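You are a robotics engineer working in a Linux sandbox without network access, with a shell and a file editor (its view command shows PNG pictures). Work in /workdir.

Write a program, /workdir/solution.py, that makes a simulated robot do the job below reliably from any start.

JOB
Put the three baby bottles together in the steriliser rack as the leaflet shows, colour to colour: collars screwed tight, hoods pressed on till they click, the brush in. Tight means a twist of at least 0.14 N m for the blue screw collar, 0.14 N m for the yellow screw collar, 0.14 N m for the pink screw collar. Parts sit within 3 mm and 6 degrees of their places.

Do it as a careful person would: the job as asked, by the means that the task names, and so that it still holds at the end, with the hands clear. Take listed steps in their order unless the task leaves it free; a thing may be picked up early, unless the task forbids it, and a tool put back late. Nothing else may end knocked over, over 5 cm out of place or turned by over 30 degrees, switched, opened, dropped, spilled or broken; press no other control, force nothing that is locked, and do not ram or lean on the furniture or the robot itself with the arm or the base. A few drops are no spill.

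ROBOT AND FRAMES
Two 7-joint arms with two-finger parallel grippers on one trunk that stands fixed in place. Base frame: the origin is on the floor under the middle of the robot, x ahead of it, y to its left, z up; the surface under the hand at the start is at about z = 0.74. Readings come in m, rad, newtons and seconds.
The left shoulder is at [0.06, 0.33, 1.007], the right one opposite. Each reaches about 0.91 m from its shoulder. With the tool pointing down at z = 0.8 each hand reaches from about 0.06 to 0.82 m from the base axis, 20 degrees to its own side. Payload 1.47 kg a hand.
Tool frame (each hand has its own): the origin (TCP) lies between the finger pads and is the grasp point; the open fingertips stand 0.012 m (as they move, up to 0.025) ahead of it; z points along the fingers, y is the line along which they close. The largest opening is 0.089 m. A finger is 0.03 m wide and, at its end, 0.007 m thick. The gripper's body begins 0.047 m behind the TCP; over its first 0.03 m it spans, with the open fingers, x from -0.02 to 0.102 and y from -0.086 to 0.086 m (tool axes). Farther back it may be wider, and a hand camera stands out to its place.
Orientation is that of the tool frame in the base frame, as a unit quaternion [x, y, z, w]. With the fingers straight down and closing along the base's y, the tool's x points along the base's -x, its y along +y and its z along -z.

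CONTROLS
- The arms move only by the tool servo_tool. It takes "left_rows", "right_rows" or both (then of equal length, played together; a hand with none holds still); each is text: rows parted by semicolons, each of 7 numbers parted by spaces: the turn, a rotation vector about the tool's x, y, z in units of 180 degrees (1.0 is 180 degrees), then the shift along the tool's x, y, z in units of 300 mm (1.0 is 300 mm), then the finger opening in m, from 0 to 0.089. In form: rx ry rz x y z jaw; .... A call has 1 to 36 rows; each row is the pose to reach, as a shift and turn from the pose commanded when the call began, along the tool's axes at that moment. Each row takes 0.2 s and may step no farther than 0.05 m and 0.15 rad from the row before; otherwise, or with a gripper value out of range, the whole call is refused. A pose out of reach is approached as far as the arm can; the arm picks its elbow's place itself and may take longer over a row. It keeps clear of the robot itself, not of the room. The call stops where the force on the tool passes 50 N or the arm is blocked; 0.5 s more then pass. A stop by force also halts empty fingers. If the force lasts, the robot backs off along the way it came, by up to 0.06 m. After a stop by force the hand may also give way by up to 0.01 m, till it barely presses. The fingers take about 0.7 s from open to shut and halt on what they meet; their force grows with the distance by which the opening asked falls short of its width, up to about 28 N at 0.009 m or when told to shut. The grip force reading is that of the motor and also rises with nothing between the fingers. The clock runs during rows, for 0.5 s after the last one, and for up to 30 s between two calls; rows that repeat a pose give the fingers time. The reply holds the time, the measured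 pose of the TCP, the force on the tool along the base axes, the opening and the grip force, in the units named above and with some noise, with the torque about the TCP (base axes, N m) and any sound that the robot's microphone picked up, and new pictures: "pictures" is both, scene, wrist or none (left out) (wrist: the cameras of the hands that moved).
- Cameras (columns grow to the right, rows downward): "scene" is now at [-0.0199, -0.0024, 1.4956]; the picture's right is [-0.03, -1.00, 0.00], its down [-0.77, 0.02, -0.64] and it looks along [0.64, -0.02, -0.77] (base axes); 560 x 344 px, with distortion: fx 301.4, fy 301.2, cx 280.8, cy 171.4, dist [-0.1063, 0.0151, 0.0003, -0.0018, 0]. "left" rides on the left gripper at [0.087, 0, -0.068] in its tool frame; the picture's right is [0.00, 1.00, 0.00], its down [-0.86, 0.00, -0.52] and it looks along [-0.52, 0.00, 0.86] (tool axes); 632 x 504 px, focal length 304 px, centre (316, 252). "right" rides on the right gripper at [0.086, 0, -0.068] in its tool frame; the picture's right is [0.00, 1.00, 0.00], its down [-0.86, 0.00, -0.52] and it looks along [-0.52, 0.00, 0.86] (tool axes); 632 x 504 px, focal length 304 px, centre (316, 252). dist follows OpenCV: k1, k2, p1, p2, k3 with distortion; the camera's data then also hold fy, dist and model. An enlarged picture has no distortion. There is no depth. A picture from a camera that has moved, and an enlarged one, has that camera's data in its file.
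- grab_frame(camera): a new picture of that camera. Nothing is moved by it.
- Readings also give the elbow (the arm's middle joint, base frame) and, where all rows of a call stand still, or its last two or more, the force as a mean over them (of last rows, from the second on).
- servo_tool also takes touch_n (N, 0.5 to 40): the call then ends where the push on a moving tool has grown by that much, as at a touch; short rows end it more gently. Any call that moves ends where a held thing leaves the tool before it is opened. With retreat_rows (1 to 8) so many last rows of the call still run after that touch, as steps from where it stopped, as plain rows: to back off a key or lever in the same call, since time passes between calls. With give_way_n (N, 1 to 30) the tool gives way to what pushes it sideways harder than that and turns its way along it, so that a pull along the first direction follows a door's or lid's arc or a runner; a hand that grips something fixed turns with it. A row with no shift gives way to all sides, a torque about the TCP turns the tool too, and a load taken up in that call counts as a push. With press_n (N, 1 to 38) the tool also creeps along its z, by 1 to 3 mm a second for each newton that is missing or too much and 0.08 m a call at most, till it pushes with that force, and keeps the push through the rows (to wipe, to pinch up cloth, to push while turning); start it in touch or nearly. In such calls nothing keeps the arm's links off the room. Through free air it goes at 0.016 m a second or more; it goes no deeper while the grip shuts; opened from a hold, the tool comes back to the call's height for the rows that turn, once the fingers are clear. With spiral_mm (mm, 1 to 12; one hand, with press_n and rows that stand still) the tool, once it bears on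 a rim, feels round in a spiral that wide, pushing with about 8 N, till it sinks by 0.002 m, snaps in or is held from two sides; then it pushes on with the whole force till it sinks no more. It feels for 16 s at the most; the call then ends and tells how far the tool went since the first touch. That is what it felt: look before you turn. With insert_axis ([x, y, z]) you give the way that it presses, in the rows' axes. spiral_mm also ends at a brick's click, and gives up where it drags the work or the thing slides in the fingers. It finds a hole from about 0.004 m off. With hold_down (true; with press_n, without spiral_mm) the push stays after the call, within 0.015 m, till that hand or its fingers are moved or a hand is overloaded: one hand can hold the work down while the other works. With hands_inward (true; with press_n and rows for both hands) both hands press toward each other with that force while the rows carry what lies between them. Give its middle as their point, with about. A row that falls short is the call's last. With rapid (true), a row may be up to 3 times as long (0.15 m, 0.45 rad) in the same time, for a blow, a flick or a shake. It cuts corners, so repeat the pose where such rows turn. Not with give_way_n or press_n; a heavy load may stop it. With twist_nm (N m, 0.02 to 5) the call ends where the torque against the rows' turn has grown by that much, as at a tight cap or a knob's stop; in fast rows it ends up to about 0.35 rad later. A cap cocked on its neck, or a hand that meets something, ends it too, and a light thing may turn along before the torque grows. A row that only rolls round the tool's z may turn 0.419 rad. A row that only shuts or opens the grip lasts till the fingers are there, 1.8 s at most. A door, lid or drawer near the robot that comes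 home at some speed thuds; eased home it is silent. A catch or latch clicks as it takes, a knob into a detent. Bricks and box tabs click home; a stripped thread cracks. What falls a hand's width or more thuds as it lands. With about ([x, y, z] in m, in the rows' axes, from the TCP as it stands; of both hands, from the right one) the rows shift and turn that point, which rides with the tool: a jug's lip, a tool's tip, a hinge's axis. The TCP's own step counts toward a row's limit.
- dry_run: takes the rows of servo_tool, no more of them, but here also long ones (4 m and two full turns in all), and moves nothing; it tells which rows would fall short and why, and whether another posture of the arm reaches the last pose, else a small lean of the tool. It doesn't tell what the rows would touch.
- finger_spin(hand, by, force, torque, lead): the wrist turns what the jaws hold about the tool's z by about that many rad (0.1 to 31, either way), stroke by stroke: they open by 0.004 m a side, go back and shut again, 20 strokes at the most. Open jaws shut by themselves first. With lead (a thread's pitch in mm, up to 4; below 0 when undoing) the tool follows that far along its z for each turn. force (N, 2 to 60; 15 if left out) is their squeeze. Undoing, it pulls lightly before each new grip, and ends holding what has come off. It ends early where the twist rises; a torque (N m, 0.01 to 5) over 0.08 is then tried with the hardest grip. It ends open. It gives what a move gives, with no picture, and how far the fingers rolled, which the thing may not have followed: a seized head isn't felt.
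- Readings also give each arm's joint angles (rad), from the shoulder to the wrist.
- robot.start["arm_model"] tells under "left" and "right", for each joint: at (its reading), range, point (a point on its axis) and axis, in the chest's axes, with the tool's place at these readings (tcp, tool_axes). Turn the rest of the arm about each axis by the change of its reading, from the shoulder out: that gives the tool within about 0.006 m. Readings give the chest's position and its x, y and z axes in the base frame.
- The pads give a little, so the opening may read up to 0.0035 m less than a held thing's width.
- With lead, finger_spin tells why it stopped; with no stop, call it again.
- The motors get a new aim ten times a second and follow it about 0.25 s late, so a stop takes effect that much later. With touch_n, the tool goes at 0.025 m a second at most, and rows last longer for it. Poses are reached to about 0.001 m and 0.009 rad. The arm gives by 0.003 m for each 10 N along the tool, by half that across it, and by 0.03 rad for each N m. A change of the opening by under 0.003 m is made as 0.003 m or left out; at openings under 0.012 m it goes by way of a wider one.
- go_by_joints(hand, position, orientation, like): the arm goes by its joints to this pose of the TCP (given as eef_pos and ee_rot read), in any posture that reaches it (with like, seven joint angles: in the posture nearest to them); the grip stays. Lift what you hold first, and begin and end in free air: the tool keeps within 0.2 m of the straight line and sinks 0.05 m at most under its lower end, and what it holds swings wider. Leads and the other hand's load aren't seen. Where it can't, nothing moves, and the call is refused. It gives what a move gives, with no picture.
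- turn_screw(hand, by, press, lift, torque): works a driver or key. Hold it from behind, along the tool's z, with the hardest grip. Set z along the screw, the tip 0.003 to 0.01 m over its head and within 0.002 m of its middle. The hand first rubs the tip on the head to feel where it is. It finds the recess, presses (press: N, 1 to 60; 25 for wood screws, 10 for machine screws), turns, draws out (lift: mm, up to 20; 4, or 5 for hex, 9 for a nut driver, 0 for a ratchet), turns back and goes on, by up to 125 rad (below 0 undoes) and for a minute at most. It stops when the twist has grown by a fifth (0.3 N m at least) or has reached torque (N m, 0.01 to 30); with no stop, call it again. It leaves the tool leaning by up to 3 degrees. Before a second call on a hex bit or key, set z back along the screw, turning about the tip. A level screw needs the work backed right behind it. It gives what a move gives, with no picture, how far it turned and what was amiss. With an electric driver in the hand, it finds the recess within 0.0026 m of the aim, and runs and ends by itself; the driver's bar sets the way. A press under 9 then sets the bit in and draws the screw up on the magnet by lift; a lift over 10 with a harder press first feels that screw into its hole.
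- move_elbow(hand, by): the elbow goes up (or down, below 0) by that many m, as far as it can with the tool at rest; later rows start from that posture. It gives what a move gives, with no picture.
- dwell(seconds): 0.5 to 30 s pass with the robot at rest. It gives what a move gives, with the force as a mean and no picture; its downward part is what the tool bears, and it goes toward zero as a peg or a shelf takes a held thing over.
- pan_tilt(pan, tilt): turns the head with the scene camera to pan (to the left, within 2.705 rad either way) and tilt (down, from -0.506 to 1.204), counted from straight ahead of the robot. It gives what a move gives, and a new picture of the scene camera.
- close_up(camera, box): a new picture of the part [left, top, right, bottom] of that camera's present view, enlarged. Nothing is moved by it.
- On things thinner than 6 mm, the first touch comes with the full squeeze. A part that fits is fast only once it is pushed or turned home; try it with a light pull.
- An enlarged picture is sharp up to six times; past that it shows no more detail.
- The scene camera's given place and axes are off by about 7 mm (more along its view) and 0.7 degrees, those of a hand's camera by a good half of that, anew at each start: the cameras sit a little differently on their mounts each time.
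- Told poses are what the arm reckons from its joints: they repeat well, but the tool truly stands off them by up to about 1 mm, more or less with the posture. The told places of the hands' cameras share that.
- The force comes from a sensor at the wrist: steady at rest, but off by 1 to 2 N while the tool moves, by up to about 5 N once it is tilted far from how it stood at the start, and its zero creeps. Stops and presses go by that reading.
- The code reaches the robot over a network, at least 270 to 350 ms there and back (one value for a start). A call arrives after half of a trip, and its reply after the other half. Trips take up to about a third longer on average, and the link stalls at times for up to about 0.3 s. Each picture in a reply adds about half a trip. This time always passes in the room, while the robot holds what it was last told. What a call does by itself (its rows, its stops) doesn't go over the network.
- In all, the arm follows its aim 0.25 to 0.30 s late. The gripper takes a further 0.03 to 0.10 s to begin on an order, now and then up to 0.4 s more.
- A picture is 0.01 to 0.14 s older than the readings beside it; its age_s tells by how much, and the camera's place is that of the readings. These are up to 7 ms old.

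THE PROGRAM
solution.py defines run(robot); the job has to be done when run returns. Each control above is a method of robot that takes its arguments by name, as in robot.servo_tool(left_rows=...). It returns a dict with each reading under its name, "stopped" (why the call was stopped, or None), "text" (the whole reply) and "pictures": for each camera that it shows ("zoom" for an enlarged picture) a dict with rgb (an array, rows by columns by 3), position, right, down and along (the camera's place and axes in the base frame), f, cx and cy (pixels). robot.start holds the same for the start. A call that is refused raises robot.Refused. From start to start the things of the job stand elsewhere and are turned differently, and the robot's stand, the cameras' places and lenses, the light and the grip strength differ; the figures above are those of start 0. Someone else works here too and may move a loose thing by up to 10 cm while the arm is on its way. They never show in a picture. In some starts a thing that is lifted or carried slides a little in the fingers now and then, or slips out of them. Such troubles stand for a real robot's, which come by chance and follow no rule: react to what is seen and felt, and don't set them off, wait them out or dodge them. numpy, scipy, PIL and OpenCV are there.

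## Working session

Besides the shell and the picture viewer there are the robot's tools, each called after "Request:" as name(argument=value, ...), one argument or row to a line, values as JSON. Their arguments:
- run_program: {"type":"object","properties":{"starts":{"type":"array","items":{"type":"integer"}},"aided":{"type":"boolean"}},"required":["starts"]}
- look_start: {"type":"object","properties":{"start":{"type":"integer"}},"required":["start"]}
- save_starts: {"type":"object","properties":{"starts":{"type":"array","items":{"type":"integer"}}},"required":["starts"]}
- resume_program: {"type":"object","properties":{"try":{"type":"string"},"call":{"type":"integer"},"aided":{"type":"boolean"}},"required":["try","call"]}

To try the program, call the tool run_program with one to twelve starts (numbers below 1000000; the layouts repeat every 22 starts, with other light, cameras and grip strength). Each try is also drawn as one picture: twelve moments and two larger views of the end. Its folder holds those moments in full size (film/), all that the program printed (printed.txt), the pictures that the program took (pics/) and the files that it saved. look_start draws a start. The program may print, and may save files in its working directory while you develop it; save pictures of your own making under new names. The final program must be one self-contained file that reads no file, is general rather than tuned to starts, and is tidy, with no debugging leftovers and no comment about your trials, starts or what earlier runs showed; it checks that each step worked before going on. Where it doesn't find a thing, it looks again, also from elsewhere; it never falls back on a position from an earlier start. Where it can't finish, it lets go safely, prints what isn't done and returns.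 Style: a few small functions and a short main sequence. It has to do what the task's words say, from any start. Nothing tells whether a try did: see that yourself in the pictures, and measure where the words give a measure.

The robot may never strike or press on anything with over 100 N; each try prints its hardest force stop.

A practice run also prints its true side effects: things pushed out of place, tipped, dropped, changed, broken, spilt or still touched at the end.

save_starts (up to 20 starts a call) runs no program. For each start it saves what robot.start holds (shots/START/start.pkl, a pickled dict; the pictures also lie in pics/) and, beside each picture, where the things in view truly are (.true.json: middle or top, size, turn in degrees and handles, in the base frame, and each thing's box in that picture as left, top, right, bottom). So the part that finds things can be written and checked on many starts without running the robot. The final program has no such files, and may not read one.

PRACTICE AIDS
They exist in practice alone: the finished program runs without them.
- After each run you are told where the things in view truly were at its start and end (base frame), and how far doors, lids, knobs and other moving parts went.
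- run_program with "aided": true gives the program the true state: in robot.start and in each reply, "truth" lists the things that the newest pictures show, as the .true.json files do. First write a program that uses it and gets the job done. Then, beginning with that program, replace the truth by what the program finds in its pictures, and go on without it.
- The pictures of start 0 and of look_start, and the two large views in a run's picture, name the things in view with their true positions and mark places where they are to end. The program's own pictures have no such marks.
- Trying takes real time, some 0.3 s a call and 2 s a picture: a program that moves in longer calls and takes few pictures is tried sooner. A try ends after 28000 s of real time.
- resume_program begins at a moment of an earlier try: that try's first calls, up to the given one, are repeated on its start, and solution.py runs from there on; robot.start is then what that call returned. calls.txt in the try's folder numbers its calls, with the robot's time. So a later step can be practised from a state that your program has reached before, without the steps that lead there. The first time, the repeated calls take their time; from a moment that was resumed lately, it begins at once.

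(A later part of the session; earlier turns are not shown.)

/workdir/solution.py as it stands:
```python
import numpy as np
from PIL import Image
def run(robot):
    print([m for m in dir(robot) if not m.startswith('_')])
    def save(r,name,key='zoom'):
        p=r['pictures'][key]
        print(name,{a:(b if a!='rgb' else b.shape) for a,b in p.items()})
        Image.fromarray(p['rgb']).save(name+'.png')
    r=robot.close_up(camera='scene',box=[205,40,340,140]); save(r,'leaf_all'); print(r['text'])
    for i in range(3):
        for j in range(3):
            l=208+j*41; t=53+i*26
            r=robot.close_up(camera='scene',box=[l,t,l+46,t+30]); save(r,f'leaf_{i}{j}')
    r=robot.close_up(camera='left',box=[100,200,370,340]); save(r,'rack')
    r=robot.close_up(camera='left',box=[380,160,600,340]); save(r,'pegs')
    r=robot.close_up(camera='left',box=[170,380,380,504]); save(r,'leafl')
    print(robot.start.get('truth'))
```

View /workdir/v.png

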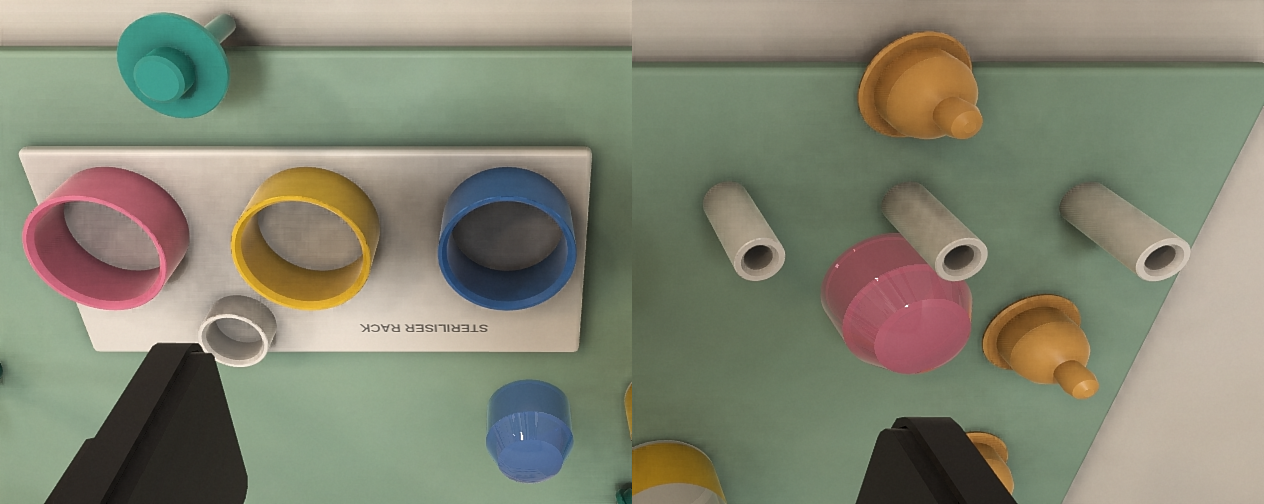

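View /workdir/m0.png

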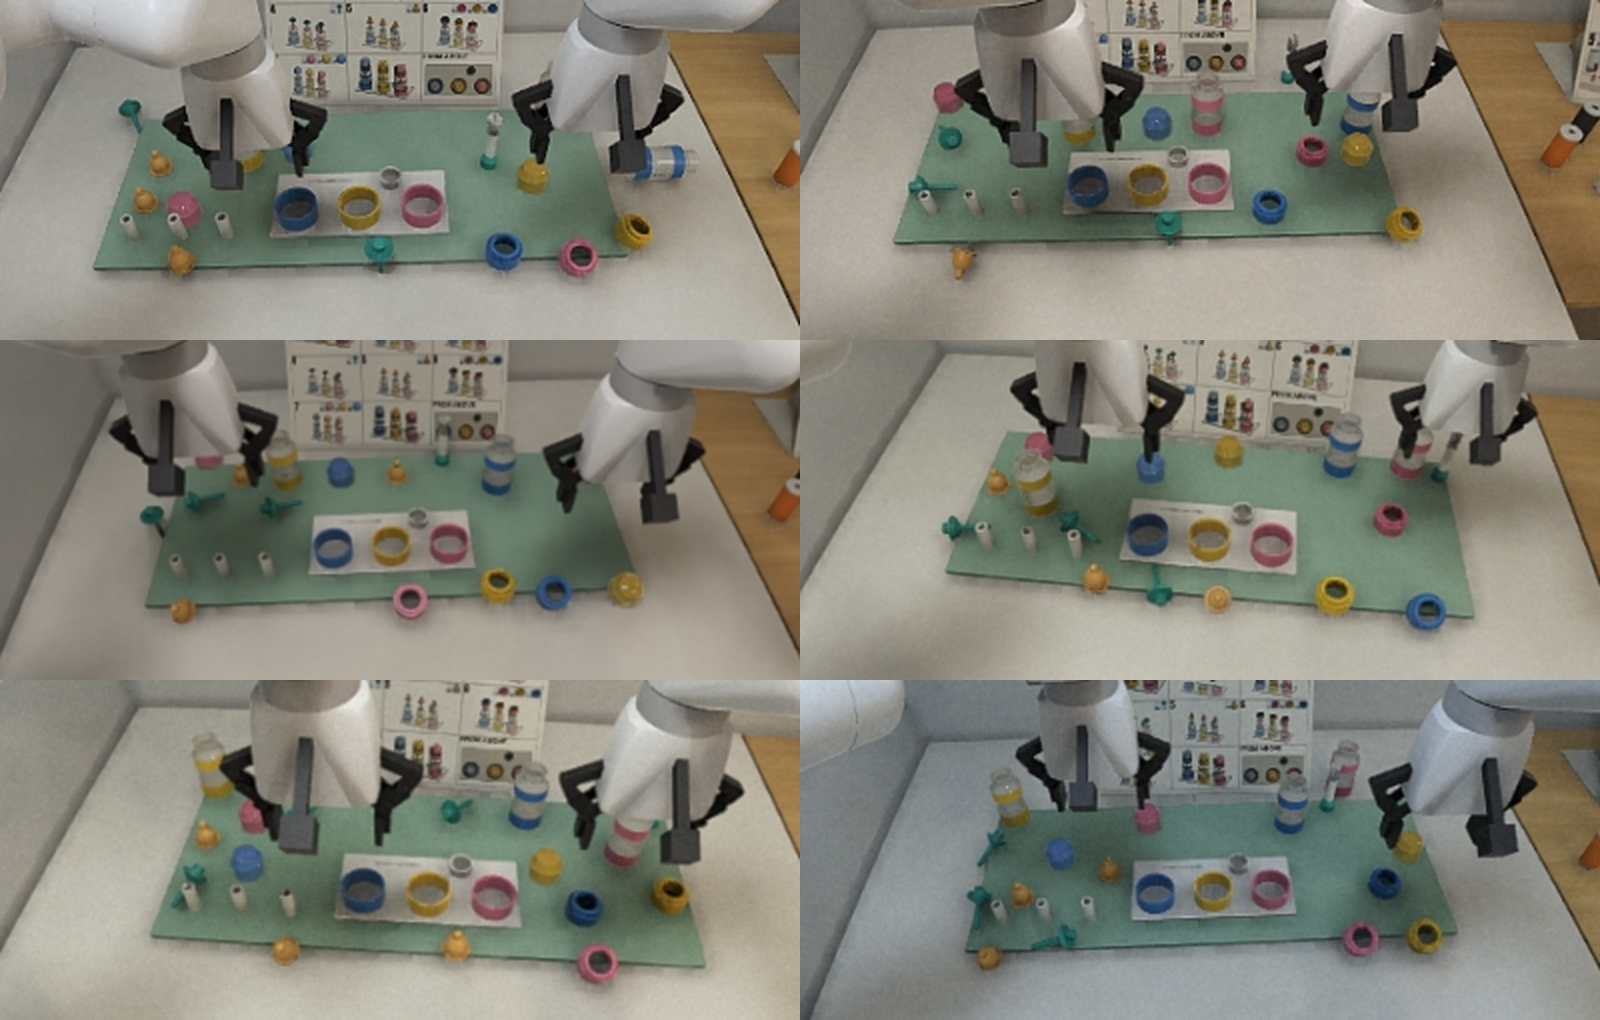

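```bash
cd /workdir; python3 - <<'EOF'
import json, collections, pickle
allt=collections.defaultdict(list)
for s in range(22):
    th={}
    for c in ('scene','left','right'):
        for t in json.load(open(f'/workdir/shots/{s}/pics/000_{c}.true.json'))['things']:
            th[(t['name'],tuple(t['centre']))]=t
    for k in sorted(th):
        t=th[k]; allt[t['name'].split()[-1]].append((s,t))
for k,v in allt.items():
    import numpy as np
    C=np.array([t['centre'] for s,t in v])
    print('==',k,v[0][1]['size'],C.min(0),C.max(0), 'upright',sum(t['tilt']==0 for s,t in v),'of',len(v))
    print('  '+'; '.join(f"{s}:{t['name'][0]}({t['centre'][0]:.3f},{t['centre'][1]:.3f},{t['centre'][2]:.3f}) t{t['tilt']}" for s,t in v if t['tilt']!=0 and not (k=='tube' and t['tilt']==74 and abs(t['centre'][2]-.766)<.0015) or (k=='tube' and t['tilt']==0) or (t['tilt']==0 and t['foot_top_z'][0]<.75)))
for s in range(22):
    d=pickle.load(open(f'shots/{s}/start.pkl','rb'))
    print(s,d['left_eef_pos'],d['right_eef_pos'],d['chest position'],d['head pan, tilt'],d['pictures']['left']['f'],d['pictures']['right']['f'],d['pictures']['scene']['f'])
EOF
python3 -c "
from PIL import Image
im=Image.new('RGB',(560*3,230*6))
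for k in range(16):
    s=6+k
    a=Image.open(f'shots/{s}/pics/000_scene.png').crop((70,75,490,247)).resize((560,230),Image.LANCZOS)
    im.paste(a,(560*(k%3),230*(k//3)))
im.save(f'm1.png')"
```

```text
== bottle [0.055, 0.055, 0.112] [ 0.361 -0.441  0.768] [0.875 0.519 0.808] upright 62 of 66
  0:b(0.625,-0.441,0.768) t90; 5:p(0.820,-0.320,0.796) t0; 10:p(0.875,-0.226,0.768) t90; 13:p(0.861,-0.300,0.768) t90; 18:b(0.806,-0.121,0.796) t0; 18:y(0.361,0.284,0.768) t90; 19:b(0.814,-0.209,0.796) t0
== hood [0.049, 0.049, 0.043] [ 0.378 -0.441  0.761] [0.789 0.536 0.773] upright 57 of 66
  2:p(0.789,0.356,0.770) t28; 2:y(0.443,-0.364,0.769) t23; 7:p(0.442,0.190,0.769) t22; 12:y(0.466,-0.441,0.770) t26; 13:b(0.442,-0.001,0.769) t22; 15:b(0.446,0.180,0.770) t27; 15:y(0.443,-0.152,0.769) t23; 16:y(0.446,0.062,0.770) t27; 19:b(0.378,0.303,0.761) t180
== collar [0.052, 0.052, 0.029] [ 0.443 -0.428  0.762] [0.784 0.168 0.766] upright 44 of 66
  0:p(0.448,-0.265,0.764) t24; 0:y(0.493,-0.361,0.762) t20; 1:y(0.464,-0.347,0.762) t19; 2:b(0.446,-0.248,0.763) t22; 2:p(0.443,-0.023,0.762) t19; 3:b(0.451,-0.268,0.765) t27; 4:p(0.445,-0.234,0.763) t21; 5:p(0.446,-0.274,0.763) t22; 5:y(0.445,-0.379,0.763) t21; 6:p(0.600,-0.407,0.764) t24; 8:b(0.500,-0.256,0.764) t26; 12:p(0.450,-0.311,0.764) t26; 12:y(0.444,-0.228,0.762) t20; 13:b(0.446,-0.090,0.763) t21; 14:b(0.446,-0.044,0.763) t21; 15:p(0.447,-0.058,0.763) t22; 15:y(0.542,-0.263,0.762) t18; 16:p(0.446,-0.127,0.763) t22; 17:p(0.446,-0.025,0.763) t22; 17:y(0.483,-0.307,0.764) t24; 19:p(0.444,-0.014,0.762) t20; 20:y(0.547,-0.360,0.763) t21
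== teat [0.04, 0.04, 0.042] [ 0.414 -0.044  0.752] [0.798 0.572 0.773] upright 44 of 64
  1:r(0.414,0.332,0.752) t111; 1:r(0.793,0.352,0.768) t30; 2:r(0.439,0.337,0.767) t23; 3:r(0.443,0.032,0.768) t28; 4:r(0.439,0.199,0.767) t23; 5:r(0.438,0.310,0.767) t22; 6:r(0.439,-0.044,0.767) t23; 6:r(0.442,0.307,0.767) t27; 10:r(0.442,0.414,0.767) t28; 11:r(0.442,0.378,0.767) t28; 12:r(0.600,0.396,0.752) t111; 13:r(0.791,0.376,0.768) t37; 14:r(0.439,0.220,0.767) t23; 14:r(0.794,0.489,0.767) t28; 15:r(0.504,0.572,0.767) t23; 16:r(0.798,0.401,0.767) t22; 17:r(0.440,0.303,0.767) t25; 19:r(0.482,0.467,0.768) t35; 20:r(0.523,0.468,0.768) t31; 21:r(0.453,0.359,0.767) t27
== brush [0.028, 0.028, 0.112] [ 0.643 -0.367  0.796] [0.823 0.047 0.808] upright 22 of 22
  1:t(0.823,-0.209,0.796) t0
== tube [0.041, 0.041, 0.075] [ 0.425 -0.041  0.754] [0.782 0.568 0.777] upright 11 of 65
  0:v(0.448,0.022,0.777) t0; 0:v(0.782,0.475,0.754) t74; 1:v(0.452,0.020,0.777) t0; 2:v(0.609,0.409,0.777) t0; 3:v(0.466,0.123,0.759) t86; 3:v(0.539,0.443,0.759) t86; 5:v(0.669,0.352,0.760) t62; 6:v(0.524,0.413,0.777) t0; 7:v(0.451,0.074,0.777) t0; 8:v(0.452,0.393,0.754) t74; 9:v(0.570,0.564,0.777) t0; 10:v(0.445,0.223,0.759) t86; 10:v(0.454,0.131,0.760) t62; 10:v(0.774,0.392,0.760) t62; 11:v(0.447,0.217,0.777) t0; 11:v(0.471,0.567,0.777) t0; 14:v(0.453,0.306,0.777) t0; 14:v(0.562,0.567,0.777) t0; 15:v(0.601,0.550,0.760) t62; 16:v(0.462,0.422,0.759) t86; 17:v(0.482,0.514,0.777) t0; 17:v(0.606,0.495,0.761) t64; 18:v(0.517,0.568,0.760) t62; 19:v(0.470,0.377,0.762) t67; 19:v(0.753,0.501,0.754) t74; 20:v(0.425,-0.022,0.754) t74; 21:v(0.425,0.097,0.758) t86; 21:v(0.467,0.244,0.759) t86
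== rack [0.27, 0.125, 0.036] [0.565 0.053 0.77 ] [0.565 0.153 0.77 ] upright 3 of 3
  
0 [0.4368, 0.1515, 0.9948] [0.4142, -0.206, 1.0313] [0.0, -0.0, 1.0071] [-0.03, 0.876] 303.9 303.9 301.4
1 [0.3748, 0.1138, 1.0707] [0.4191, -0.1964, 1.0565] [0.0, 0.0001, 1.0069] [-0.033, 0.895] 303.9 303.9 283.7
2 [0.4201, 0.1946, 1.0777] [0.3926, -0.2441, 1.0455] [-0.0, -0.0, 1.0071] [-0.035, 0.876] 303.9 303.9 280.7
3 [0.4349, 0.1582, 1.0642] [0.5413, -0.2378, 0.9985] [0.0, -0.0002, 1.007] [0.094, 0.885] 303.9 303.9 301.7
4 [0.3783, 0.0997, 1.0793] [0.4189, -0.1968, 1.0449] [-0.0001, -0.0, 1.0069] [0.066, 0.866] 303.9 303.9 310.5
5 [0.4816, 0.0952, 1.0468] [0.3766, -0.2688, 1.0806] [-0.0002, -0.0001, 1.0071] [-0.044, 0.855] 303.9 303.9 279.6
6 [0.3642, 0.1435, 1.0853] [0.4196, -0.1956, 1.0407] [0.0, -0.0001, 1.0071] [0.101, 0.89] 303.9 303.9 273.3
7 [0.4423, 0.1355, 1.053] [0.4059, -0.2216, 1.0303] [0.0001, 0.0001, 1.0071] [0.052, 0.873] 303.9 303.9 323.3
8 [0.4524, 0.0977, 1.0044] [0.3971, -0.2373, 1.1002] [0.0, 0.0, 1.0071] [0.063, 0.862] 303.9 303.9 311.0
9 [0.4158, 0.2033, 1.0474] [0.4446, -0.1289, 1.0065] [-0.0, 0.0, 1.007] [0.218, 0.878] 303.9 303.9 302.8
10 [0.4421, 0.1366, 1.035] [0.402, -0.2296, 1.0733] [-0.0, 0.0001, 1.0071] [0.096, 0.866] 303.9 303.9 280.7
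11 [0.3891, 0.2508, 1.0825] [0.4478, -0.1174, 1.0484] [0.0, 0.0001, 1.007] [0.178, 0.848] 303.9 303.9 297.3
12 [0.3893, 0.0384, 1.0662] [0.4592, -0.3142, 1.0181] [-0.0001, 0.0002, 1.007] [-0.126, 0.885] 303.9 303.9 259.9
13 [0.3668, 0.138, 1.0941] [0.4274, -0.1779, 1.0783] [0.0, -0.0, 1.0069] [0.117, 0.852] 303.9 303.9 325.4
14 [0.5801, 0.3274, 0.9969] [0.3668, -0.137, 1.0769] [0.0001, -0.0, 1.0071] [0.431, 0.859] 303.9 303.9 258.5
15 [0.4583, 0.2739, 0.9936] [0.3627, -0.148, 1.0891] [0.0, 0.0, 1.007] [0.246, 0.908] 303.9 303.9 326.9
16 [0.4238, 0.1852, 1.0387] [0.4309, -0.1693, 1.0455] [-0.0002, -0.0, 1.0071] [0.101, 0.871] 303.9 303.9 254.4
17 [0.4274, 0.1773, 1.0398] [0.5569, -0.2822, 0.995] [0.0, 0.0, 1.0071] [0.096, 0.867] 303.9 303.9 273.1
18 [0.4069, 0.2205, 1.0461] [0.3706, -0.1266, 1.0805] [0.0, -0.0, 1.0069] [0.25, 0.916] 303.9 303.9 277.4
19 [0.4465, 0.1237, 1.0562] [0.4079, -0.2179, 1.0336] [-0.0001, -0.0001, 1.0073] [0.087, 0.89] 303.9 303.9 291.9
20 [0.4362, 0.1546, 1.0271] [0.4243, -0.1846, 1.0167] [-0.0001, -0.0001, 1.0071] [0.084, 0.888] 303.9 303.9 252.2
21 [0.4509, 0.1025, 1.0273] [0.3689, -0.2793, 1.0991] [-0.0002, -0.0, 1.0069] [0.045, 0.881] 303.9 303.9 279.2
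```

View /workdir/m1.png

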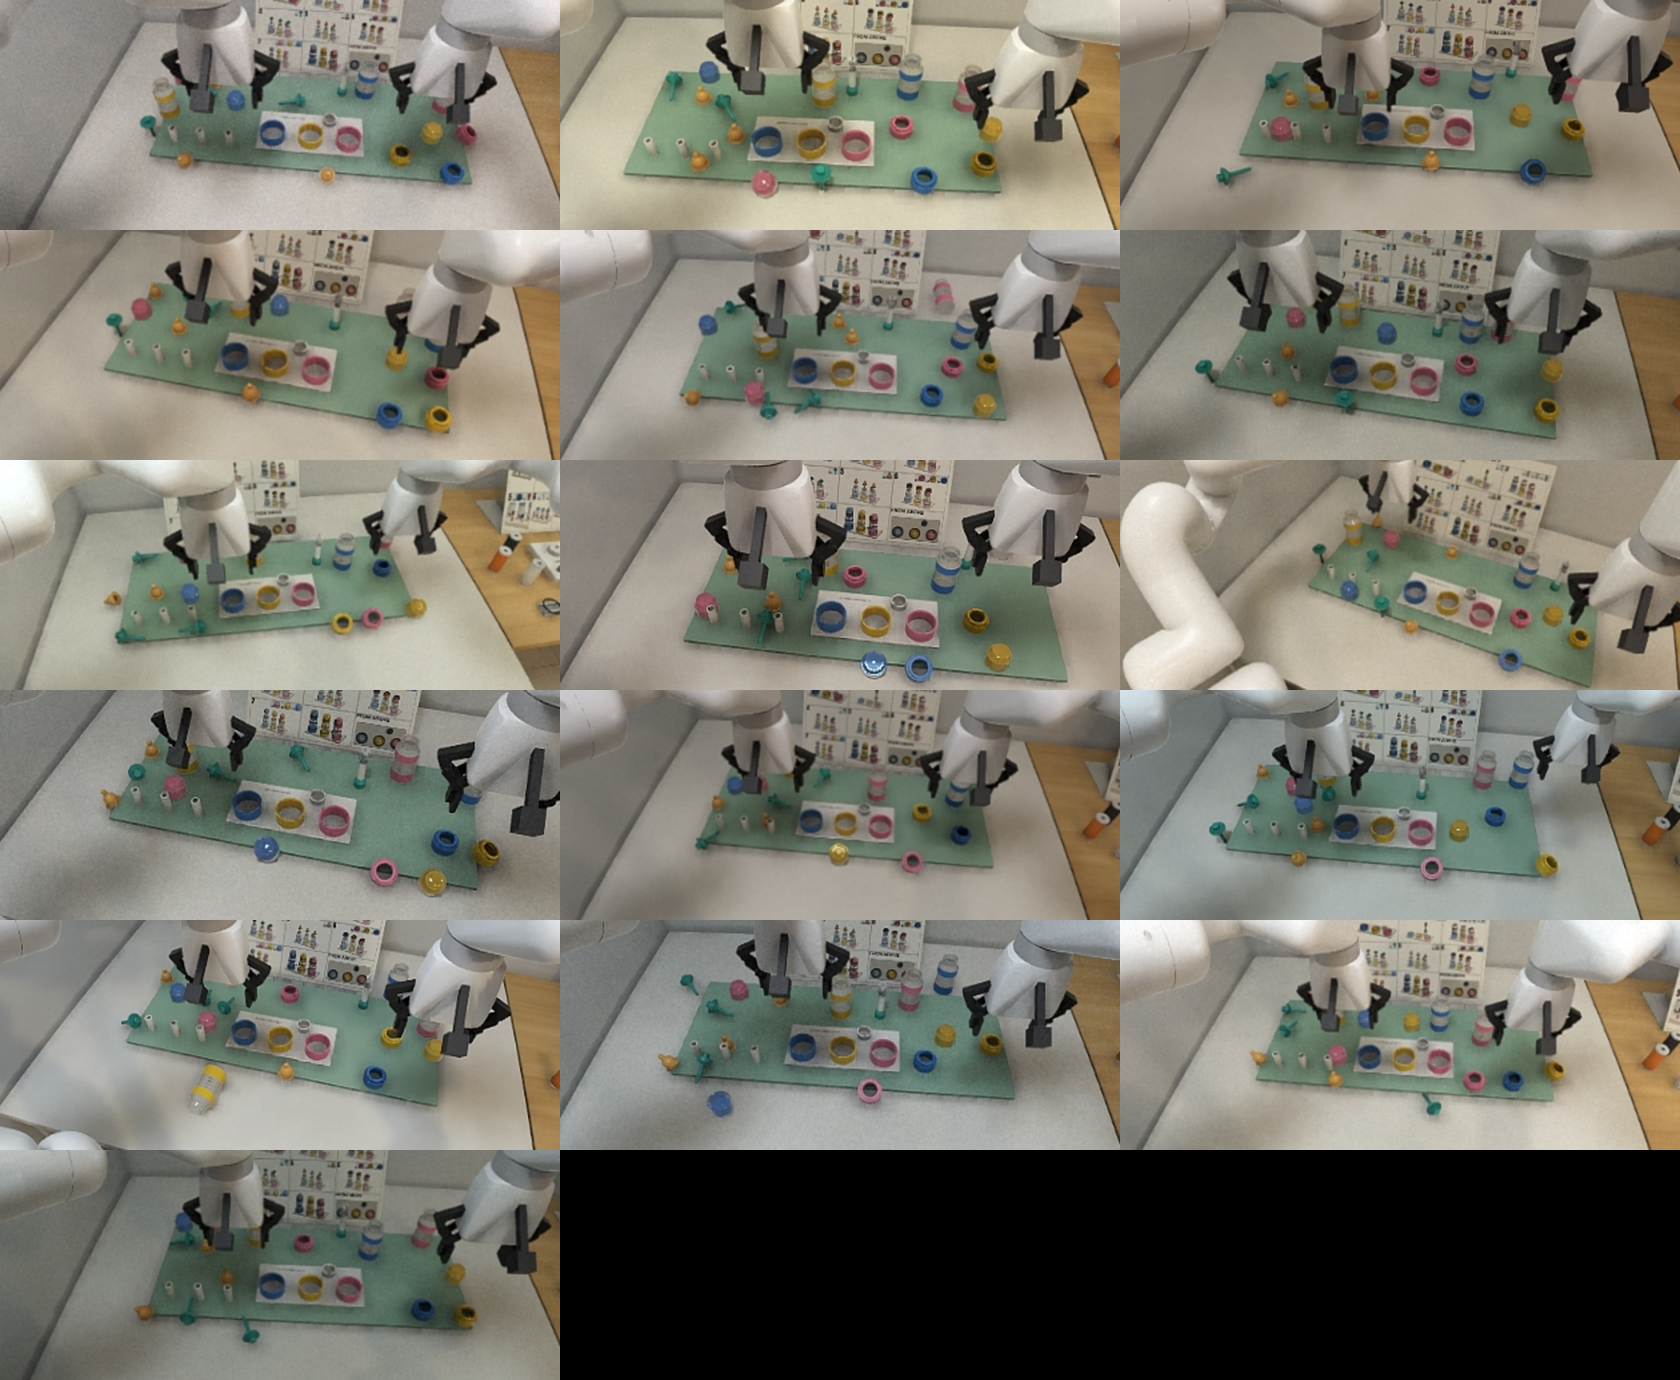

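```bash
mkdir -p /workdir/dev; cd /workdir/dev; cat > base.py <<'EOF'
import numpy as np, time, pickle
from PIL import Image
from scipy.spatial.transform import Rotation as Rot
np.set_printoptions(precision=4, suppress=True, linewidth=200)
def unit(v): v=np.asarray(v,float); return v/np.linalg.norm(v)
def frame(R,p):
    T=np.eye(4); T[:3,:3]=R; T[:3,3]=p; return T
def inv(T): return frame(T[:3,:3].T,-T[:3,:3].T@T[:3,3])
def rv(v): return Rot.from_rotvec(v).as_matrix()
DOWN=np.diag([-1.,1,-1])
def ori(yaw=0,pitch=0,roll=0):
    # yaw about base z, pitch: tool leans outward (+x) , roll about tool z ; degrees
    return rv([0,0,np.radians(yaw)])@rv([0,-np.radians(pitch),0])@DOWN@rv([0,0,np.radians(roll)])
CAMR=np.array([[0,1,0],[-0.8555,0,-0.5178],[-0.5178,0,0.8555]]).T
CAM=frame(CAMR,[0.0865,0,-0.068])
class Dev:
    def __init__(s,robot):
        s.r=robot; s.last=robot.start; s.jaw={h:0.089 for h in('left','right')}; s.log=[]; s.t0=time.time(); s.n=0
    def T(s,h): return frame(Rot.from_quat(s.last[h+'_ee_rot']).as_matrix(),s.last[h+'_eef_pos'])
    def call(s,name,**k):
        t=time.time(); r=getattr(s.r,name)(**k); s.n+=1
        if 'left_eef_pos' in r: s.last=r
        s.dt=time.time()-t
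        return r
    def rows(s,h,goals,jaw=None,step=0.045,rstep=0.14,hold=0):
        if jaw is not None: s.jaw[h]=jaw
        T0=s.T(h); out=[]; A=T0
        for G in goals:
            w=Rot.from_matrix(A[:3,:3].T@G[:3,:3]).as_rotvec(); d=G[:3,3]-A[:3,3]
            n=int(max(1,np.ceil(max(np.linalg.norm(d)/step,np.linalg.norm(w)/rstep))))
            for i in range(1,n+1): out.append(frame(A[:3,:3]@rv(w*i/n),A[:3,3]+d*i/n))
            A=G
        return out+[A]*hold
    def text(s,h,L):
        T0=s.T(h)
        return ';'.join(' '.join('%.6f'%v for v in [*Rot.from_matrix((inv(T0)@P)[:3,:3]).as_rotvec()/np.pi,*(inv(T0)@P)[:3,3]/0.3,s.jaw[h]]) for P in L)
    def move(s,h,*goals,jaw=None,step=0.045,rstep=0.14,hold=0,quiet=False,**k):
        L=s.rows(h,goals,jaw,step,rstep,hold)
        while L:
            n=len(L) if len(L)<=36 and Rot.from_matrix((inv(s.T(h))@L[-1])[:3,:3]).magnitude()<3 else 18
            r=s.call('servo_tool',**{h+'_rows':s.text(h,L[:n])},**k); L=L[n:]
            if r['stopped']: break
        E=inv(goals[-1])@s.T(h)
        if not quiet: print(f"#{s.n} {h} t={r['clock']} real={s.dt:.1f} p={r[h+'_eef_pos']} err={np.round(E[:3,3]*1000,1)} {np.round(np.degrees(Rot.from_matrix(E[:3,:3]).as_rotvec()),2)} F={r[h+'_ft_force']} M={r[h+'_moment']} w={r[h+'_grip_width']} g={r[h+'_finger_force']} stop={r['stopped']} {s.extra(r)}")
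        return r
    def extra(s,r):
        return ' | '.join(l for l in r['text'].split('\n') if not l.startswith(('left_','right_','clock','chest','head')))
    def shot(s,h,name,box=None):
        r=s.call('close_up',camera=h,box=[int(b) for b in box]) if box is not None else s.call('grab_frame',camera=h)
        p=dict(r['pictures']['zoom' if box is not None else h]); p['name']=name; p['hand']=h
        p['state']={k:v for k,v in s.last.items() if k not in('pictures','text')}
        p['truth']=r.get('truth')
        s.log.append(p); Image.fromarray(p['rgb']).save(name+'.png'); return p
    def done(s):
        pickle.dump(s.log,open('log.pkl','wb')); print('real',time.time()-s.t0)
    def look(s,h,target,R,dist,**k):
        C=frame(R,[0,0,0])@CAM
        p=np.array(target)-C[:3,2]*dist-C[:3,3]
        return s.move(h,frame(R,p),**k)
    def zoomat(s,h,name,P,size):
        C=s.T(h)@CAM; q=(inv(C)@np.r_[P,1])[:3]; u=316+304*q[0]/q[2]; v=252+304*q[1]/q[2]; a=size/2*304/q[2]
        return s.shot(h,name,[max(0,u-a*1.254),max(0,v-a),min(632,u+a*1.254),min(504,v+a)])
EOF
cat > e1.py <<'EOF'
def run(robot):
    d=Dev(robot)
    import os; print(os.getcwd(), os.cpu_count())
    t=time.time(); a=np.random.rand(1000,1000); a@a; print('mm',time.time()-t)
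    r=d.move('left',frame(ori(),[0.40,0.30,1.05])); print(r['text']); print(r.keys())
    rack=[0.555,0.053,0.78]
    k=0
    for yaw,pitch,dist in [(0,0,.25),(0,-25,.25),(50,0,.25),(90,0,.27),(-50,0,.25),(-90,0,.27),(0,25,.3)]:
        d.look('right',rack,ori(yaw,pitch),dist); print(d.last['right_joint angles'])
        d.shot('right',f'r{k}'); print('pic',d.dt); d.zoomat('right',f'rz{k}',rack,0.22); k+=1
    d.shot('scene','sc')
    print(d.call('dry_run',right_rows='0 0 0 0 0 0.2 0.05; 0 0 0 -2 0 0.2 0.05')['text'])
    d.done()
EOF
cat base.py e1.py > ../solution.py
```

```text
(no output)
```

Request:
run_program(
  starts=[0],
  aided=true,
)

```text
start 0: the program ran to its end; ended at 33 s after 24 calls; force stops 0; side effects: none; picture: runs/004_start0/film.png
truly, at the start (base frame, m): blue baby bottle middle [0.625, -0.441, 0.768], turned 180.0 degrees; vent tube middle [0.739, 0.248, 0.766], turned 45.0 degrees; rubber teat middle [0.577, 0.398, 0.773], turned -179.0 degrees; yellow baby bottle middle [0.667, 0.245, 0.808], turned 89.0 degrees; vent tube middle [0.448, 0.022, 0.777], turned -136.0 degrees; rubber teat middle [0.655, 0.392, 0.773], turned 11.0 degrees; pink baby bottle middle [0.757, -0.279, 0.808], turned -118.0 degrees; vent tube middle [0.782, 0.475, 0.754], turned -56.0 degrees; rubber teat middle [0.464, 0.316, 0.773], turned 25.0 degrees; teat brush middle [0.643, -0.157, 0.808], turned -163.0 degrees; blue screw collar middle [0.462, -0.157, 0.766], turned 25.0 degrees; blue bottle hood middle [0.679, 0.161, 0.773], turned -109.0 degrees; yellow screw collar middle [0.493, -0.361, 0.762], turned 17.0 degrees; yellow bottle hood middle [0.602, -0.222, 0.773], turned 67.0 degrees; pink screw collar middle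 [0.448, -0.265, 0.764], turned 138.0 degrees; pink bottle hood middle [0.552, 0.326, 0.773], turned -2.0 degrees
truly, at the end (base frame, m): blue baby bottle middle [0.625, -0.441, 0.768], turned 180.0 degrees; vent tube middle [0.739, 0.248, 0.766], turned 45.0 degrees; rubber teat middle [0.577, 0.398, 0.773], turned -179.0 degrees; yellow baby bottle middle [0.667, 0.245, 0.808], turned 89.0 degrees; vent tube middle [0.448, 0.022, 0.777], turned -136.0 degrees; rubber teat middle [0.655, 0.392, 0.773], turned 11.0 degrees; pink baby bottle middle [0.757, -0.279, 0.808], turned -118.0 degrees; vent tube middle [0.782, 0.475, 0.754], turned -56.0 degrees; rubber teat middle [0.464, 0.316, 0.773], turned 25.0 degrees; teat brush middle [0.643, -0.157, 0.808], turned -163.0 degrees; blue screw collar middle [0.462, -0.157, 0.766], turned 25.0 degrees; blue bottle hood middle [0.679, 0.161, 0.773], turned -109.0 degrees; yellow screw collar middle [0.493, -0.361, 0.762], turned 17.0 degrees; yellow bottle hood middle [0.602, -0.222, 0.773], turned 67.0 degrees; pink screw collar middle [0.448, -0.265, 0.764], turned 138.0 degrees; pink bottle hood middle [0.552, 0.326, 0.773], turned -2.0 degrees
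4.5 p=[0.5126, 0.0527, 0.9251] err=[-0.5 -0.3  0.8] [0.23 0.   0.  ] F=[0.2, 0.0, -0.2] M=[-0.01, 0.01, 0.01] w=0.0887 g=0.0 stop=None right joints allow a turn about the tool's z of: [6.109, -0.349]
[1.365, 0.618, -0.88, 1.541, 0.492, 1.22, -2.737]
pic 1.5409855842590332
#5 right t=7.8 real=4.1 p=[0.5616, 0.053, 0.9297] err=[14.3  0.   7.4] [-0.2  -5.89 -0.16] F=[0.0, 0.7, -0.1] M=[-0.09, 0.03, 0.04] w=0.0887 g=0.0 stop=None right hand out of reach, approached as far as the arm can: row 4 (row 4: the arm is stretched; short by 0.015 m and 0.105 rad) | right joints allow a turn about the tool's z of: [5.76, -0.349]
[0.709, 1.119, -0.599, 0.456, 0.693, 1.93, -2.653]
pic 1.5966429710388184
#8 right t=11.7 real=4.7 p=[0.5269, 0.0206, 0.9264] err=[-0.1  0.7 -0.5] [ 0.25 -0.26 -0.16] F=[-0.2, 0.4, -0.1] M=[-0.04, 0.0, 0.01] w=0.0887 g=0.0 stop=None right joints allow a turn about the tool's z of: [6.283, -0.175]
[-0.068, 0.595, 0.923, 1.595, -0.504, 1.203, -3.061]
pic 1.892887830734253
#11 right t=15.6 real=4.1 p=[0.5401, 0.011, 0.9336] err=[-11.3  14.9   9.4] [-0.16  0.16 21.76] F=[0.1, 0.0, -0.3] M=[0.0, 0.01, 0.0] w=0.0887 g=0.2 stop=None right hand out of reach, approached as far as the arm can: row 3 (row 3: joint 7 at its end (1 is at the shoulder); short by 0.005 m and 0.087 rad) | right joints allow a turn about the tool's z of: [6.283, 0.0]
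[-0.237, 1.41, 1.862, 1.468, -1.433, 1.876, -3.058]
pic 1.3480441570281982
#14 right t=21.0 real=6.2 p=[0.5274, 0.0856, 0.926] err=[-0.2 -0.2 -0.1] [ 0.   0.  -0.2] F=[0.0, 0.0, -0.2] M=[0.01, 0.01, 0.0] w=0.0887 g=0.1 stop=None right joints allow a turn about the tool's z of: [4.014, -2.094]
[-0.028, 1.335, 1.735, 1.285, -1.386, 1.791, -0.976]
pic 2.0988173484802246
#17 right t=25.4 real=5.3 p=[0.5554, 0.1056, 0.943] err=[-0.7  0.4 -0. ] [ 0.16  0.   -0.08] F=[-0.3, 0.0, -0.1] M=[0.01, -0.04, 0.0] w=0.0887 g=0.0 stop=None right joints allow a turn about the tool's z of: [3.491, -2.618]
[0.141, 1.278, 1.66, 0.997, -1.367, 1.803, -0.398]
pic 1.4507062435150146
#20 right t=30.3 real=7.1 p=[0.412, 0.0536, 0.9204] err=[1.4 0.6 1. ] [ 0.25 -0.29  0.06] F=[-0.3, -0.1, 0.0] M=[0.02, -0.03, 0.01] w=0.0887 g=0.0 stop=None right joints allow a turn about the tool's z of: [4.363, -1.571]
[-0.321, 1.251, 1.805, 2.098, -1.609, 1.71, -1.354]
pic 1.5954480171203613
right hand would fall short: row 2 (row 2: the arm is stretched; short by 0.269 m and 0.0 rad; no clear posture reaches the last pose from here)
real 70.78555369377136
```

```bash
cd /workdir; head -40 runs/004_start0/printed.txt | cut -c1-300; cat > dev/mont.py <<'EOF'
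import sys
from PIL import Image
out,cols,scale=sys.argv[1],int(sys.argv[2]),float(sys.argv[3]); fs=sys.argv[4:]
ims=[Image.open(f).convert('RGB') for f in fs]
w=int(max(i.width for i in ims)*scale); h=int(max(i.height for i in ims)*scale)
M=Image.new('RGB',(w*cols,h*((len(ims)+cols-1)//cols)))
for k,i in enumerate(ims): M.paste(i.resize((int(i.width*scale),int(i.height*scale)),Image.LANCZOS),(w*(k%cols),h*(k//cols)))
M.save(out)
EOF
cd runs/004_start0; python3 ../../dev/mont.py /workdir/v.png 3 0.85 r0.png r1.png r3.png r5.png r6.png sc.png
```

```text
/workdir/runs/004_start0 2
mm 0.046096086502075195
#1 left t=1.6 real=3.0 p=[0.3997, 0.3007, 1.0503] err=[ 0.3  0.7 -0.3] [ 0.11 -0.11  0.11] F=[0.3, -0.3, -0.1] M=[0.04, 0.03, 0.0] w=0.0887 g=0.1 stop=None left joints allow a turn about the tool's z of: [1.396, -6.283]
clock: 1.6
left_eef_pos: [0.3997, 0.3007, 1.0503]
left_ee_rot: [0.001, 1.0, -0.001, 0.001]
left_ft_force: [0.3, -0.3, -0.1]
left_moment: [0.04, 0.03, 0.0]
left_grip_width: 0.0887
left_finger_force: 0.1
left_joint angles: [0.553, -0.513, -0.367, 2.248, -0.18, 1.379, -2.878]
left_elbow: [-0.0161, 0.3989, 1.286]
right_eef_pos: [0.4142, -0.2063, 1.0313]
right_ee_rot: [0.0, 1.0, 0.0, -0.001]
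right_ft_force: [0.0, -0.2, -0.2]
right_moment: [0.03, 0.0, 0.0]
right_grip_width: 0.0887
right_finger_force: 0.3
right_joint angles: [1.386, -0.574, -0.833, 2.187, -0.421, 1.384, -2.419]
right_elbow: [0.074, -0.4651, 1.2719]
left joints allow a turn about the tool's z of: [1.396, -6.283]
chest position: [0.0, -0.0, 1.0071]
chest axes: [[1.0, 0.0001, 0.0], [-0.0001, 1.0, 0.0], [0.0, 0.0, 1.0]]
head pan, tilt: [-0.03, 0.876]
dict_keys(['stopped', 'text', 'clock', 'left_eef_pos', 'left_ee_rot', 'left_ft_force', 'left_moment', 'left_grip_width', 'left_finger_force', 'left_joint angles', 'left_elbow', 'right_eef_pos', 'right_ee_rot', 'right_ft_force', 'right_moment', 'right_grip_width', 'right_finger_force', 'right_joint a
#2 right t=4.0 real=4.5 p=[0.5126, 0.0527, 0.9251] err=[-0.5 -0.3  0.8] [0.23 0.   0.  ] F=[0.2, 0.0, -0.2] M=[-0.01, 0.01, 0.01] w=0.0887 g=0.0 stop=None right joints allow a turn about the tool's z of: [6.109, -0.349]
[1.365, 0.618, -0.88, 1.541, 0.492, 1.22, -2.737]
pic 1.5409855842590332
#5 right t=7.8 real=4.1 p=[0.5616, 0.053, 0.9297] err=[14.3  0.   7.4] [-0.2  -5.89 -0.16] F=[0.0, 0.7, -0.1] M=[-0.09, 0.03, 0.04] w=0.0887 g=0.0 stop=None right hand out of reach, approached as far as the arm can: row 4 (row 4: the arm is stretched; short by 0.015 m and 0.105 rad) | right joints a
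[0.709, 1.119, -0.599, 0.456, 0.693, 1.93, -2.653]
pic 1.5966429710388184
#8 right t=11.7 real=4.7 p=[0.5269, 0.0206, 0.9264] err=[-0.1  0.7 -0.5] [ 0.25 -0.26 -0.16] F=[-0.2, 0.4, -0.1] M=[-0.04, 0.0, 0.01] w=0.0887 g=0.0 stop=None right joints allow a turn about the tool's z of: [6.283, -0.175]
[-0.068, 0.595, 0.923, 1.595, -0.504, 1.203, -3.061]
pic 1.892887830734253
#11 right t=15.6 real=4.1 p=[0.5401, 0.011, 0.9336] err=[-11.3  14.9   9.4] [-0.16  0.16 21.76] F=[0.1, 0.0, -0.3] M=[0.0, 0.01, 0.0] w=0.0887 g=0.2 stop=None right hand out of reach, approached as far as the arm can: row 3 (row 3: joint 7 at its end (1 is at the shoulder); short by 0.005 m and 0.08
[-0.237, 1.41, 1.862, 1.468, -1.433, 1.876, -3.058]
pic 1.3480441570281982
#14 right t=21.0 real=6.2 p=[0.5274, 0.0856, 0.926] err=[-0.2 -0.2 -0.1] [ 0.   0.  -0.2] F=[0.0, 0.0, -0.2] M=[0.01, 0.01, 0.0] w=0.0887 g=0.1 stop=None right joints allow a turn about the tool's z of: [4.014, -2.094]
[-0.028, 1.335, 1.735, 1.285, -1.386, 1.791, -0.976]
pic 2.0988173484802246
```

View /workdir/v.png

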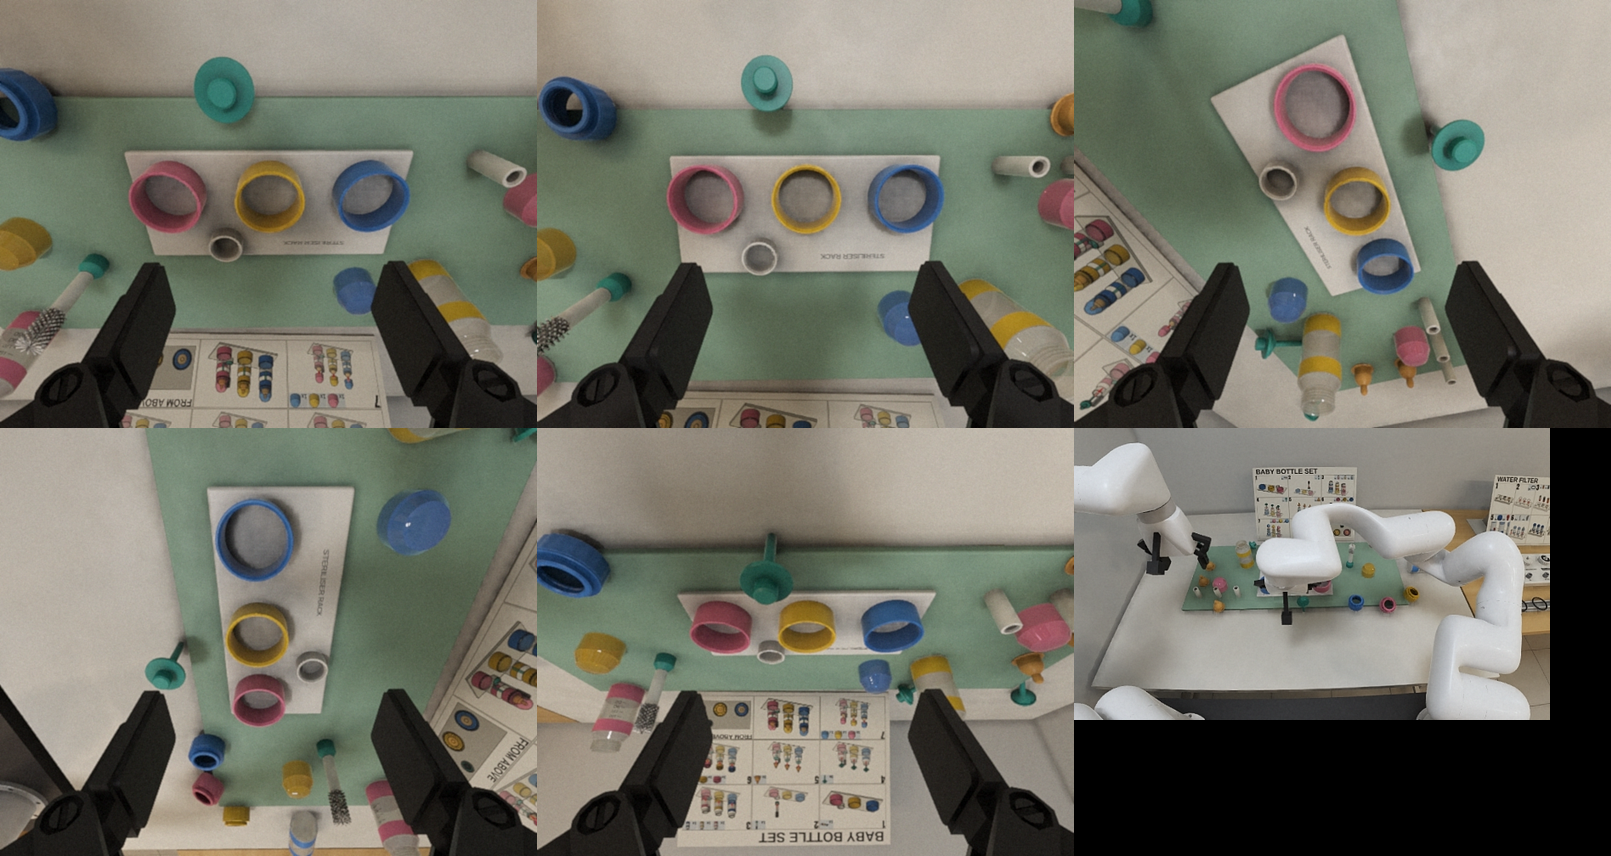

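```bash
cd /workdir/dev; cat > kin.py <<'EOF'
def skew(a): return np.array([[0,-a[2],a[1]],[a[2],0,-a[0]],[-a[1],a[0],0.]])
class Arm:
    def __init__(s,start,h):
        m=start['arm_model'][h]; c=np.array(start['chest position'])
        s.at=np.array(m['at']); s.lo,s.hi=np.array(m['range']).T
        s.axis=np.array([unit(a) for a in m['axis']]); s.point=np.array(m['point'])+c
        s.tool=frame(Rot.from_matrix(np.array(m['tool_axes']).T).as_matrix(),np.array(m['tcp'])+c)
        s.side=1 if h=='left' else -1
        s.K=np.array([skew(a) for a in s.axis]); s.K2=s.K@s.K
    def fk(s,q):
        q=np.atleast_2d(q); n=len(q); R=np.tile(np.eye(3),(n,1,1)); t=np.zeros((n,3)); P=np.zeros((n,7,3)); A=np.zeros((n,7,3))
        for j in range(7):
            P[:,j]=R@s.point[j]+t; A[:,j]=R@s.axis[j]
            d=(q[:,j]-s.at[j])[:,None,None]
            R=R@(np.eye(3)+np.sin(d)*s.K[j]+(1-np.cos(d))*s.K2[j]); t=P[:,j]-R@s.point[j]
        T=np.tile(np.eye(4),(n,1,1)); T[:,:3,:3]=R@s.tool[:3,:3]; T[:,:3,3]=R@s.tool[:3,3]+t
        return T,P,A
    def solve(s,G,q,iters=40,pull=0.3):
        q=q.copy()
        for it in range(iters):
            T,P,A=s.fk(q)
            e=np.c_[(G[:,:3,3]-T[:,:3,3])*4,Rot.from_matrix(G[:,:3,:3]@T[:,:3,:3].transpose(0,2,1),).as_rotvec()]
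            J=np.concatenate([np.cross(A,T[:,None,:3,3]-P)*4,A],2).transpose(0,2,1)
            Ji=J.transpose(0,2,1)@np.linalg.inv(J@J.transpose(0,2,1)+0.003*np.eye(6))
            z=np.zeros_like(q); z[:,2]=-q[:,2]*pull*(it<iters-8)
            dq=z+(Ji@(e-(J@z[...,None])[...,0])[...,None])[...,0]
            dq*=np.minimum(1,0.5/np.abs(dq).max(1))[:,None]
            q=np.clip(q+dq,s.lo+0.1,s.hi-0.1)
        return q,np.linalg.norm(e,axis=1)
    def ik(s,G):
        az=np.arctan2(G[1,3]-s.point[0][1],G[0,3]-s.point[0][0])
        seeds=np.array([[-s.side*az,0.2,0,1.8,a,1.2,b] for a in(-1,0,1) for b in(-2,0,2)],float)
        q,e=s.solve(np.tile(G,(len(seeds),1,1)),seeds)
        c=e*1000+np.abs(q[:,2])+0.3*np.abs(q[:,4])+0.3*np.abs(q[:,6]); k=c.argmin()
        return q[k],e[k]
EOF
cat base.py kin.py > /tmp/k.py; cat >> /tmp/k.py <<'EOF'
st=pickle.load(open('/workdir/shots/0/start.pkl','rb'))
L=pickle.load(open('/workdir/runs/004_start0/log.pkl','rb'))
for h in('left','right'):
    a=Arm(st,h)
    T,P,A=a.fk(np.zeros(7)); print(h,T[0],P[0],A[0])
    for p in L[:14:2]:
        s=p['state']; T,P,A=a.fk(s[h+'_joint angles']); E=inv(T[0])@frame(Rot.from_quat(s[h+'_ee_rot']).as_matrix(),s[h+'_eef_pos']); print(E[:3,3],Rot.from_matrix(E[:3,:3]).as_rotvec(),P[0,3]-s[h+'_elbow'])
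        if h=='left': break
a=Arm(st,'right')
for G in [frame(ori(180),[.55,0.05,.9]),frame(ori(-90),[.55,0.15,.9]),frame(ori(180),[.757,-.279,.85]),frame(ori(0,40,180),[.875,-.226,.77]),frame(ori(90,59,0),[.42,-.15,1.0]),frame(ori(90,90,180),[.42,-.15,1.0])]:
    t=time.time(); print(a.ik(G),time.time()-t)
EOF
python3 /tmp/k.py
```

```text
left [[-1.     -0.     -0.     -0.0412]
 [ 0.     -1.     -0.0001  0.33  ]
 [-0.     -0.0001  1.      1.8894]
 [ 0.      0.      0.      1.    ]] [[ 0.06    0.33    1.0071]
 [ 0.06    0.33    1.0071]
 [ 0.06    0.33    1.3001]
 [ 0.1125  0.33    1.3001]
 [ 0.0349  0.33    1.6426]
 [ 0.0349  0.33    1.6426]
 [-0.0411  0.33    1.7396]] [[ 0.      0.     -1.    ]
 [-0.      1.      0.    ]
 [-0.0001  0.     -1.    ]
 [-0.      1.      0.    ]
 [-0.      0.0001 -1.    ]
 [ 0.0001  1.      0.0001]
 [ 0.      0.0001 -1.    ]]
[ 0.0003 -0.0003  0.0007] [-0.0007  0.0015  0.0023] [-0.0004 -0.0004 -0.0003]
right [[-1.      0.0001 -0.0001 -0.041 ]
 [-0.0001 -1.      0.     -0.3299]
 [-0.0001  0.      1.      1.8895]
 [ 0.      0.      0.      1.    ]] [[ 0.06   -0.33    1.0071]
 [ 0.06   -0.33    1.0071]
 [ 0.06   -0.33    1.3   ]
 [ 0.1125 -0.33    1.3001]
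 [ 0.035  -0.33    1.6427]
 [ 0.035  -0.33    1.6427]
 [-0.041  -0.33    1.7397]] [[ 0.      0.      1.    ]
 [ 0.0001  1.      0.    ]
 [-0.0001 -0.      1.    ]
 [ 0.      1.      0.    ]
 [-0.0001 -0.      1.    ]
 [ 0.      1.     -0.0001]
 [-0.0001  0.      1.    ]]
[0.0003 0.0001 0.0004] [ 0.0003  0.0003 -0.001 ] [-0.0001 -0.0003  0.0005]
[ 0.0002 -0.0001  0.0002] [0.0015 0.0007 0.0012] [-0.0003 -0.0006  0.0001]
[-0.0004  0.0002 -0.0002] [-0.     -0.0027  0.001 ] [ 0.0001 -0.0001  0.    ]
[ 0.0001 -0.0001  0.0006] [-0.0016  0.001   0.0012] [-0.0003 -0.0007 -0.0001]
[ 0.0006  0.0001 -0.0002] [0.0001 0.0001 0.0004] [ 0.0002 -0.0003  0.    ]
[-0.0002  0.0001 -0.0003] [0.0014 0.0013 0.0006] [ 0.0001 -0.0002  0.0002]
[ 0.0007 -0.      0.0006] [ 0.0006  0.0009 -0.0019] [ 0.0005 -0.0003 -0.0001]
(array([ 0.6598,  0.5682, -0.0004,  1.4521,  0.0002,  1.1214,  0.6594]), np.float64(1.9220635739431998e-15)) 0.012573480606079102
(array([ 0.7749,  0.8771,  0.0004,  0.9369, -0.0003,  1.3277, -0.7956]), np.float64(4.173147404951083e-15)) 0.014209985733032227
(array([ 0.073 ,  0.9828, -0.0001,  0.8936,  0.    ,  1.2653,  0.0729]), np.float64(7.857910069669071e-16)) 0.012712240219116211
(array([ 0.2099,  1.192 , -0.1317,  1.0664, -0.0445,  0.1991,  0.2452]), np.float64(2.4799728689656837e-15)) 0.012170553207397461
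(array([-0.0317, -0.2617, -0.0027,  2.4686,  1.1033,  1.2843,  0.9939]), np.float64(7.701828281452552e-16)) 0.012380838394165039
(array([-0.2059,  0.037 , -0.002 ,  2.4911,  1.4001,  1.69  , -2.5382]), np.float64(2.802841355228373e-15)) 0.01172018051147461
```

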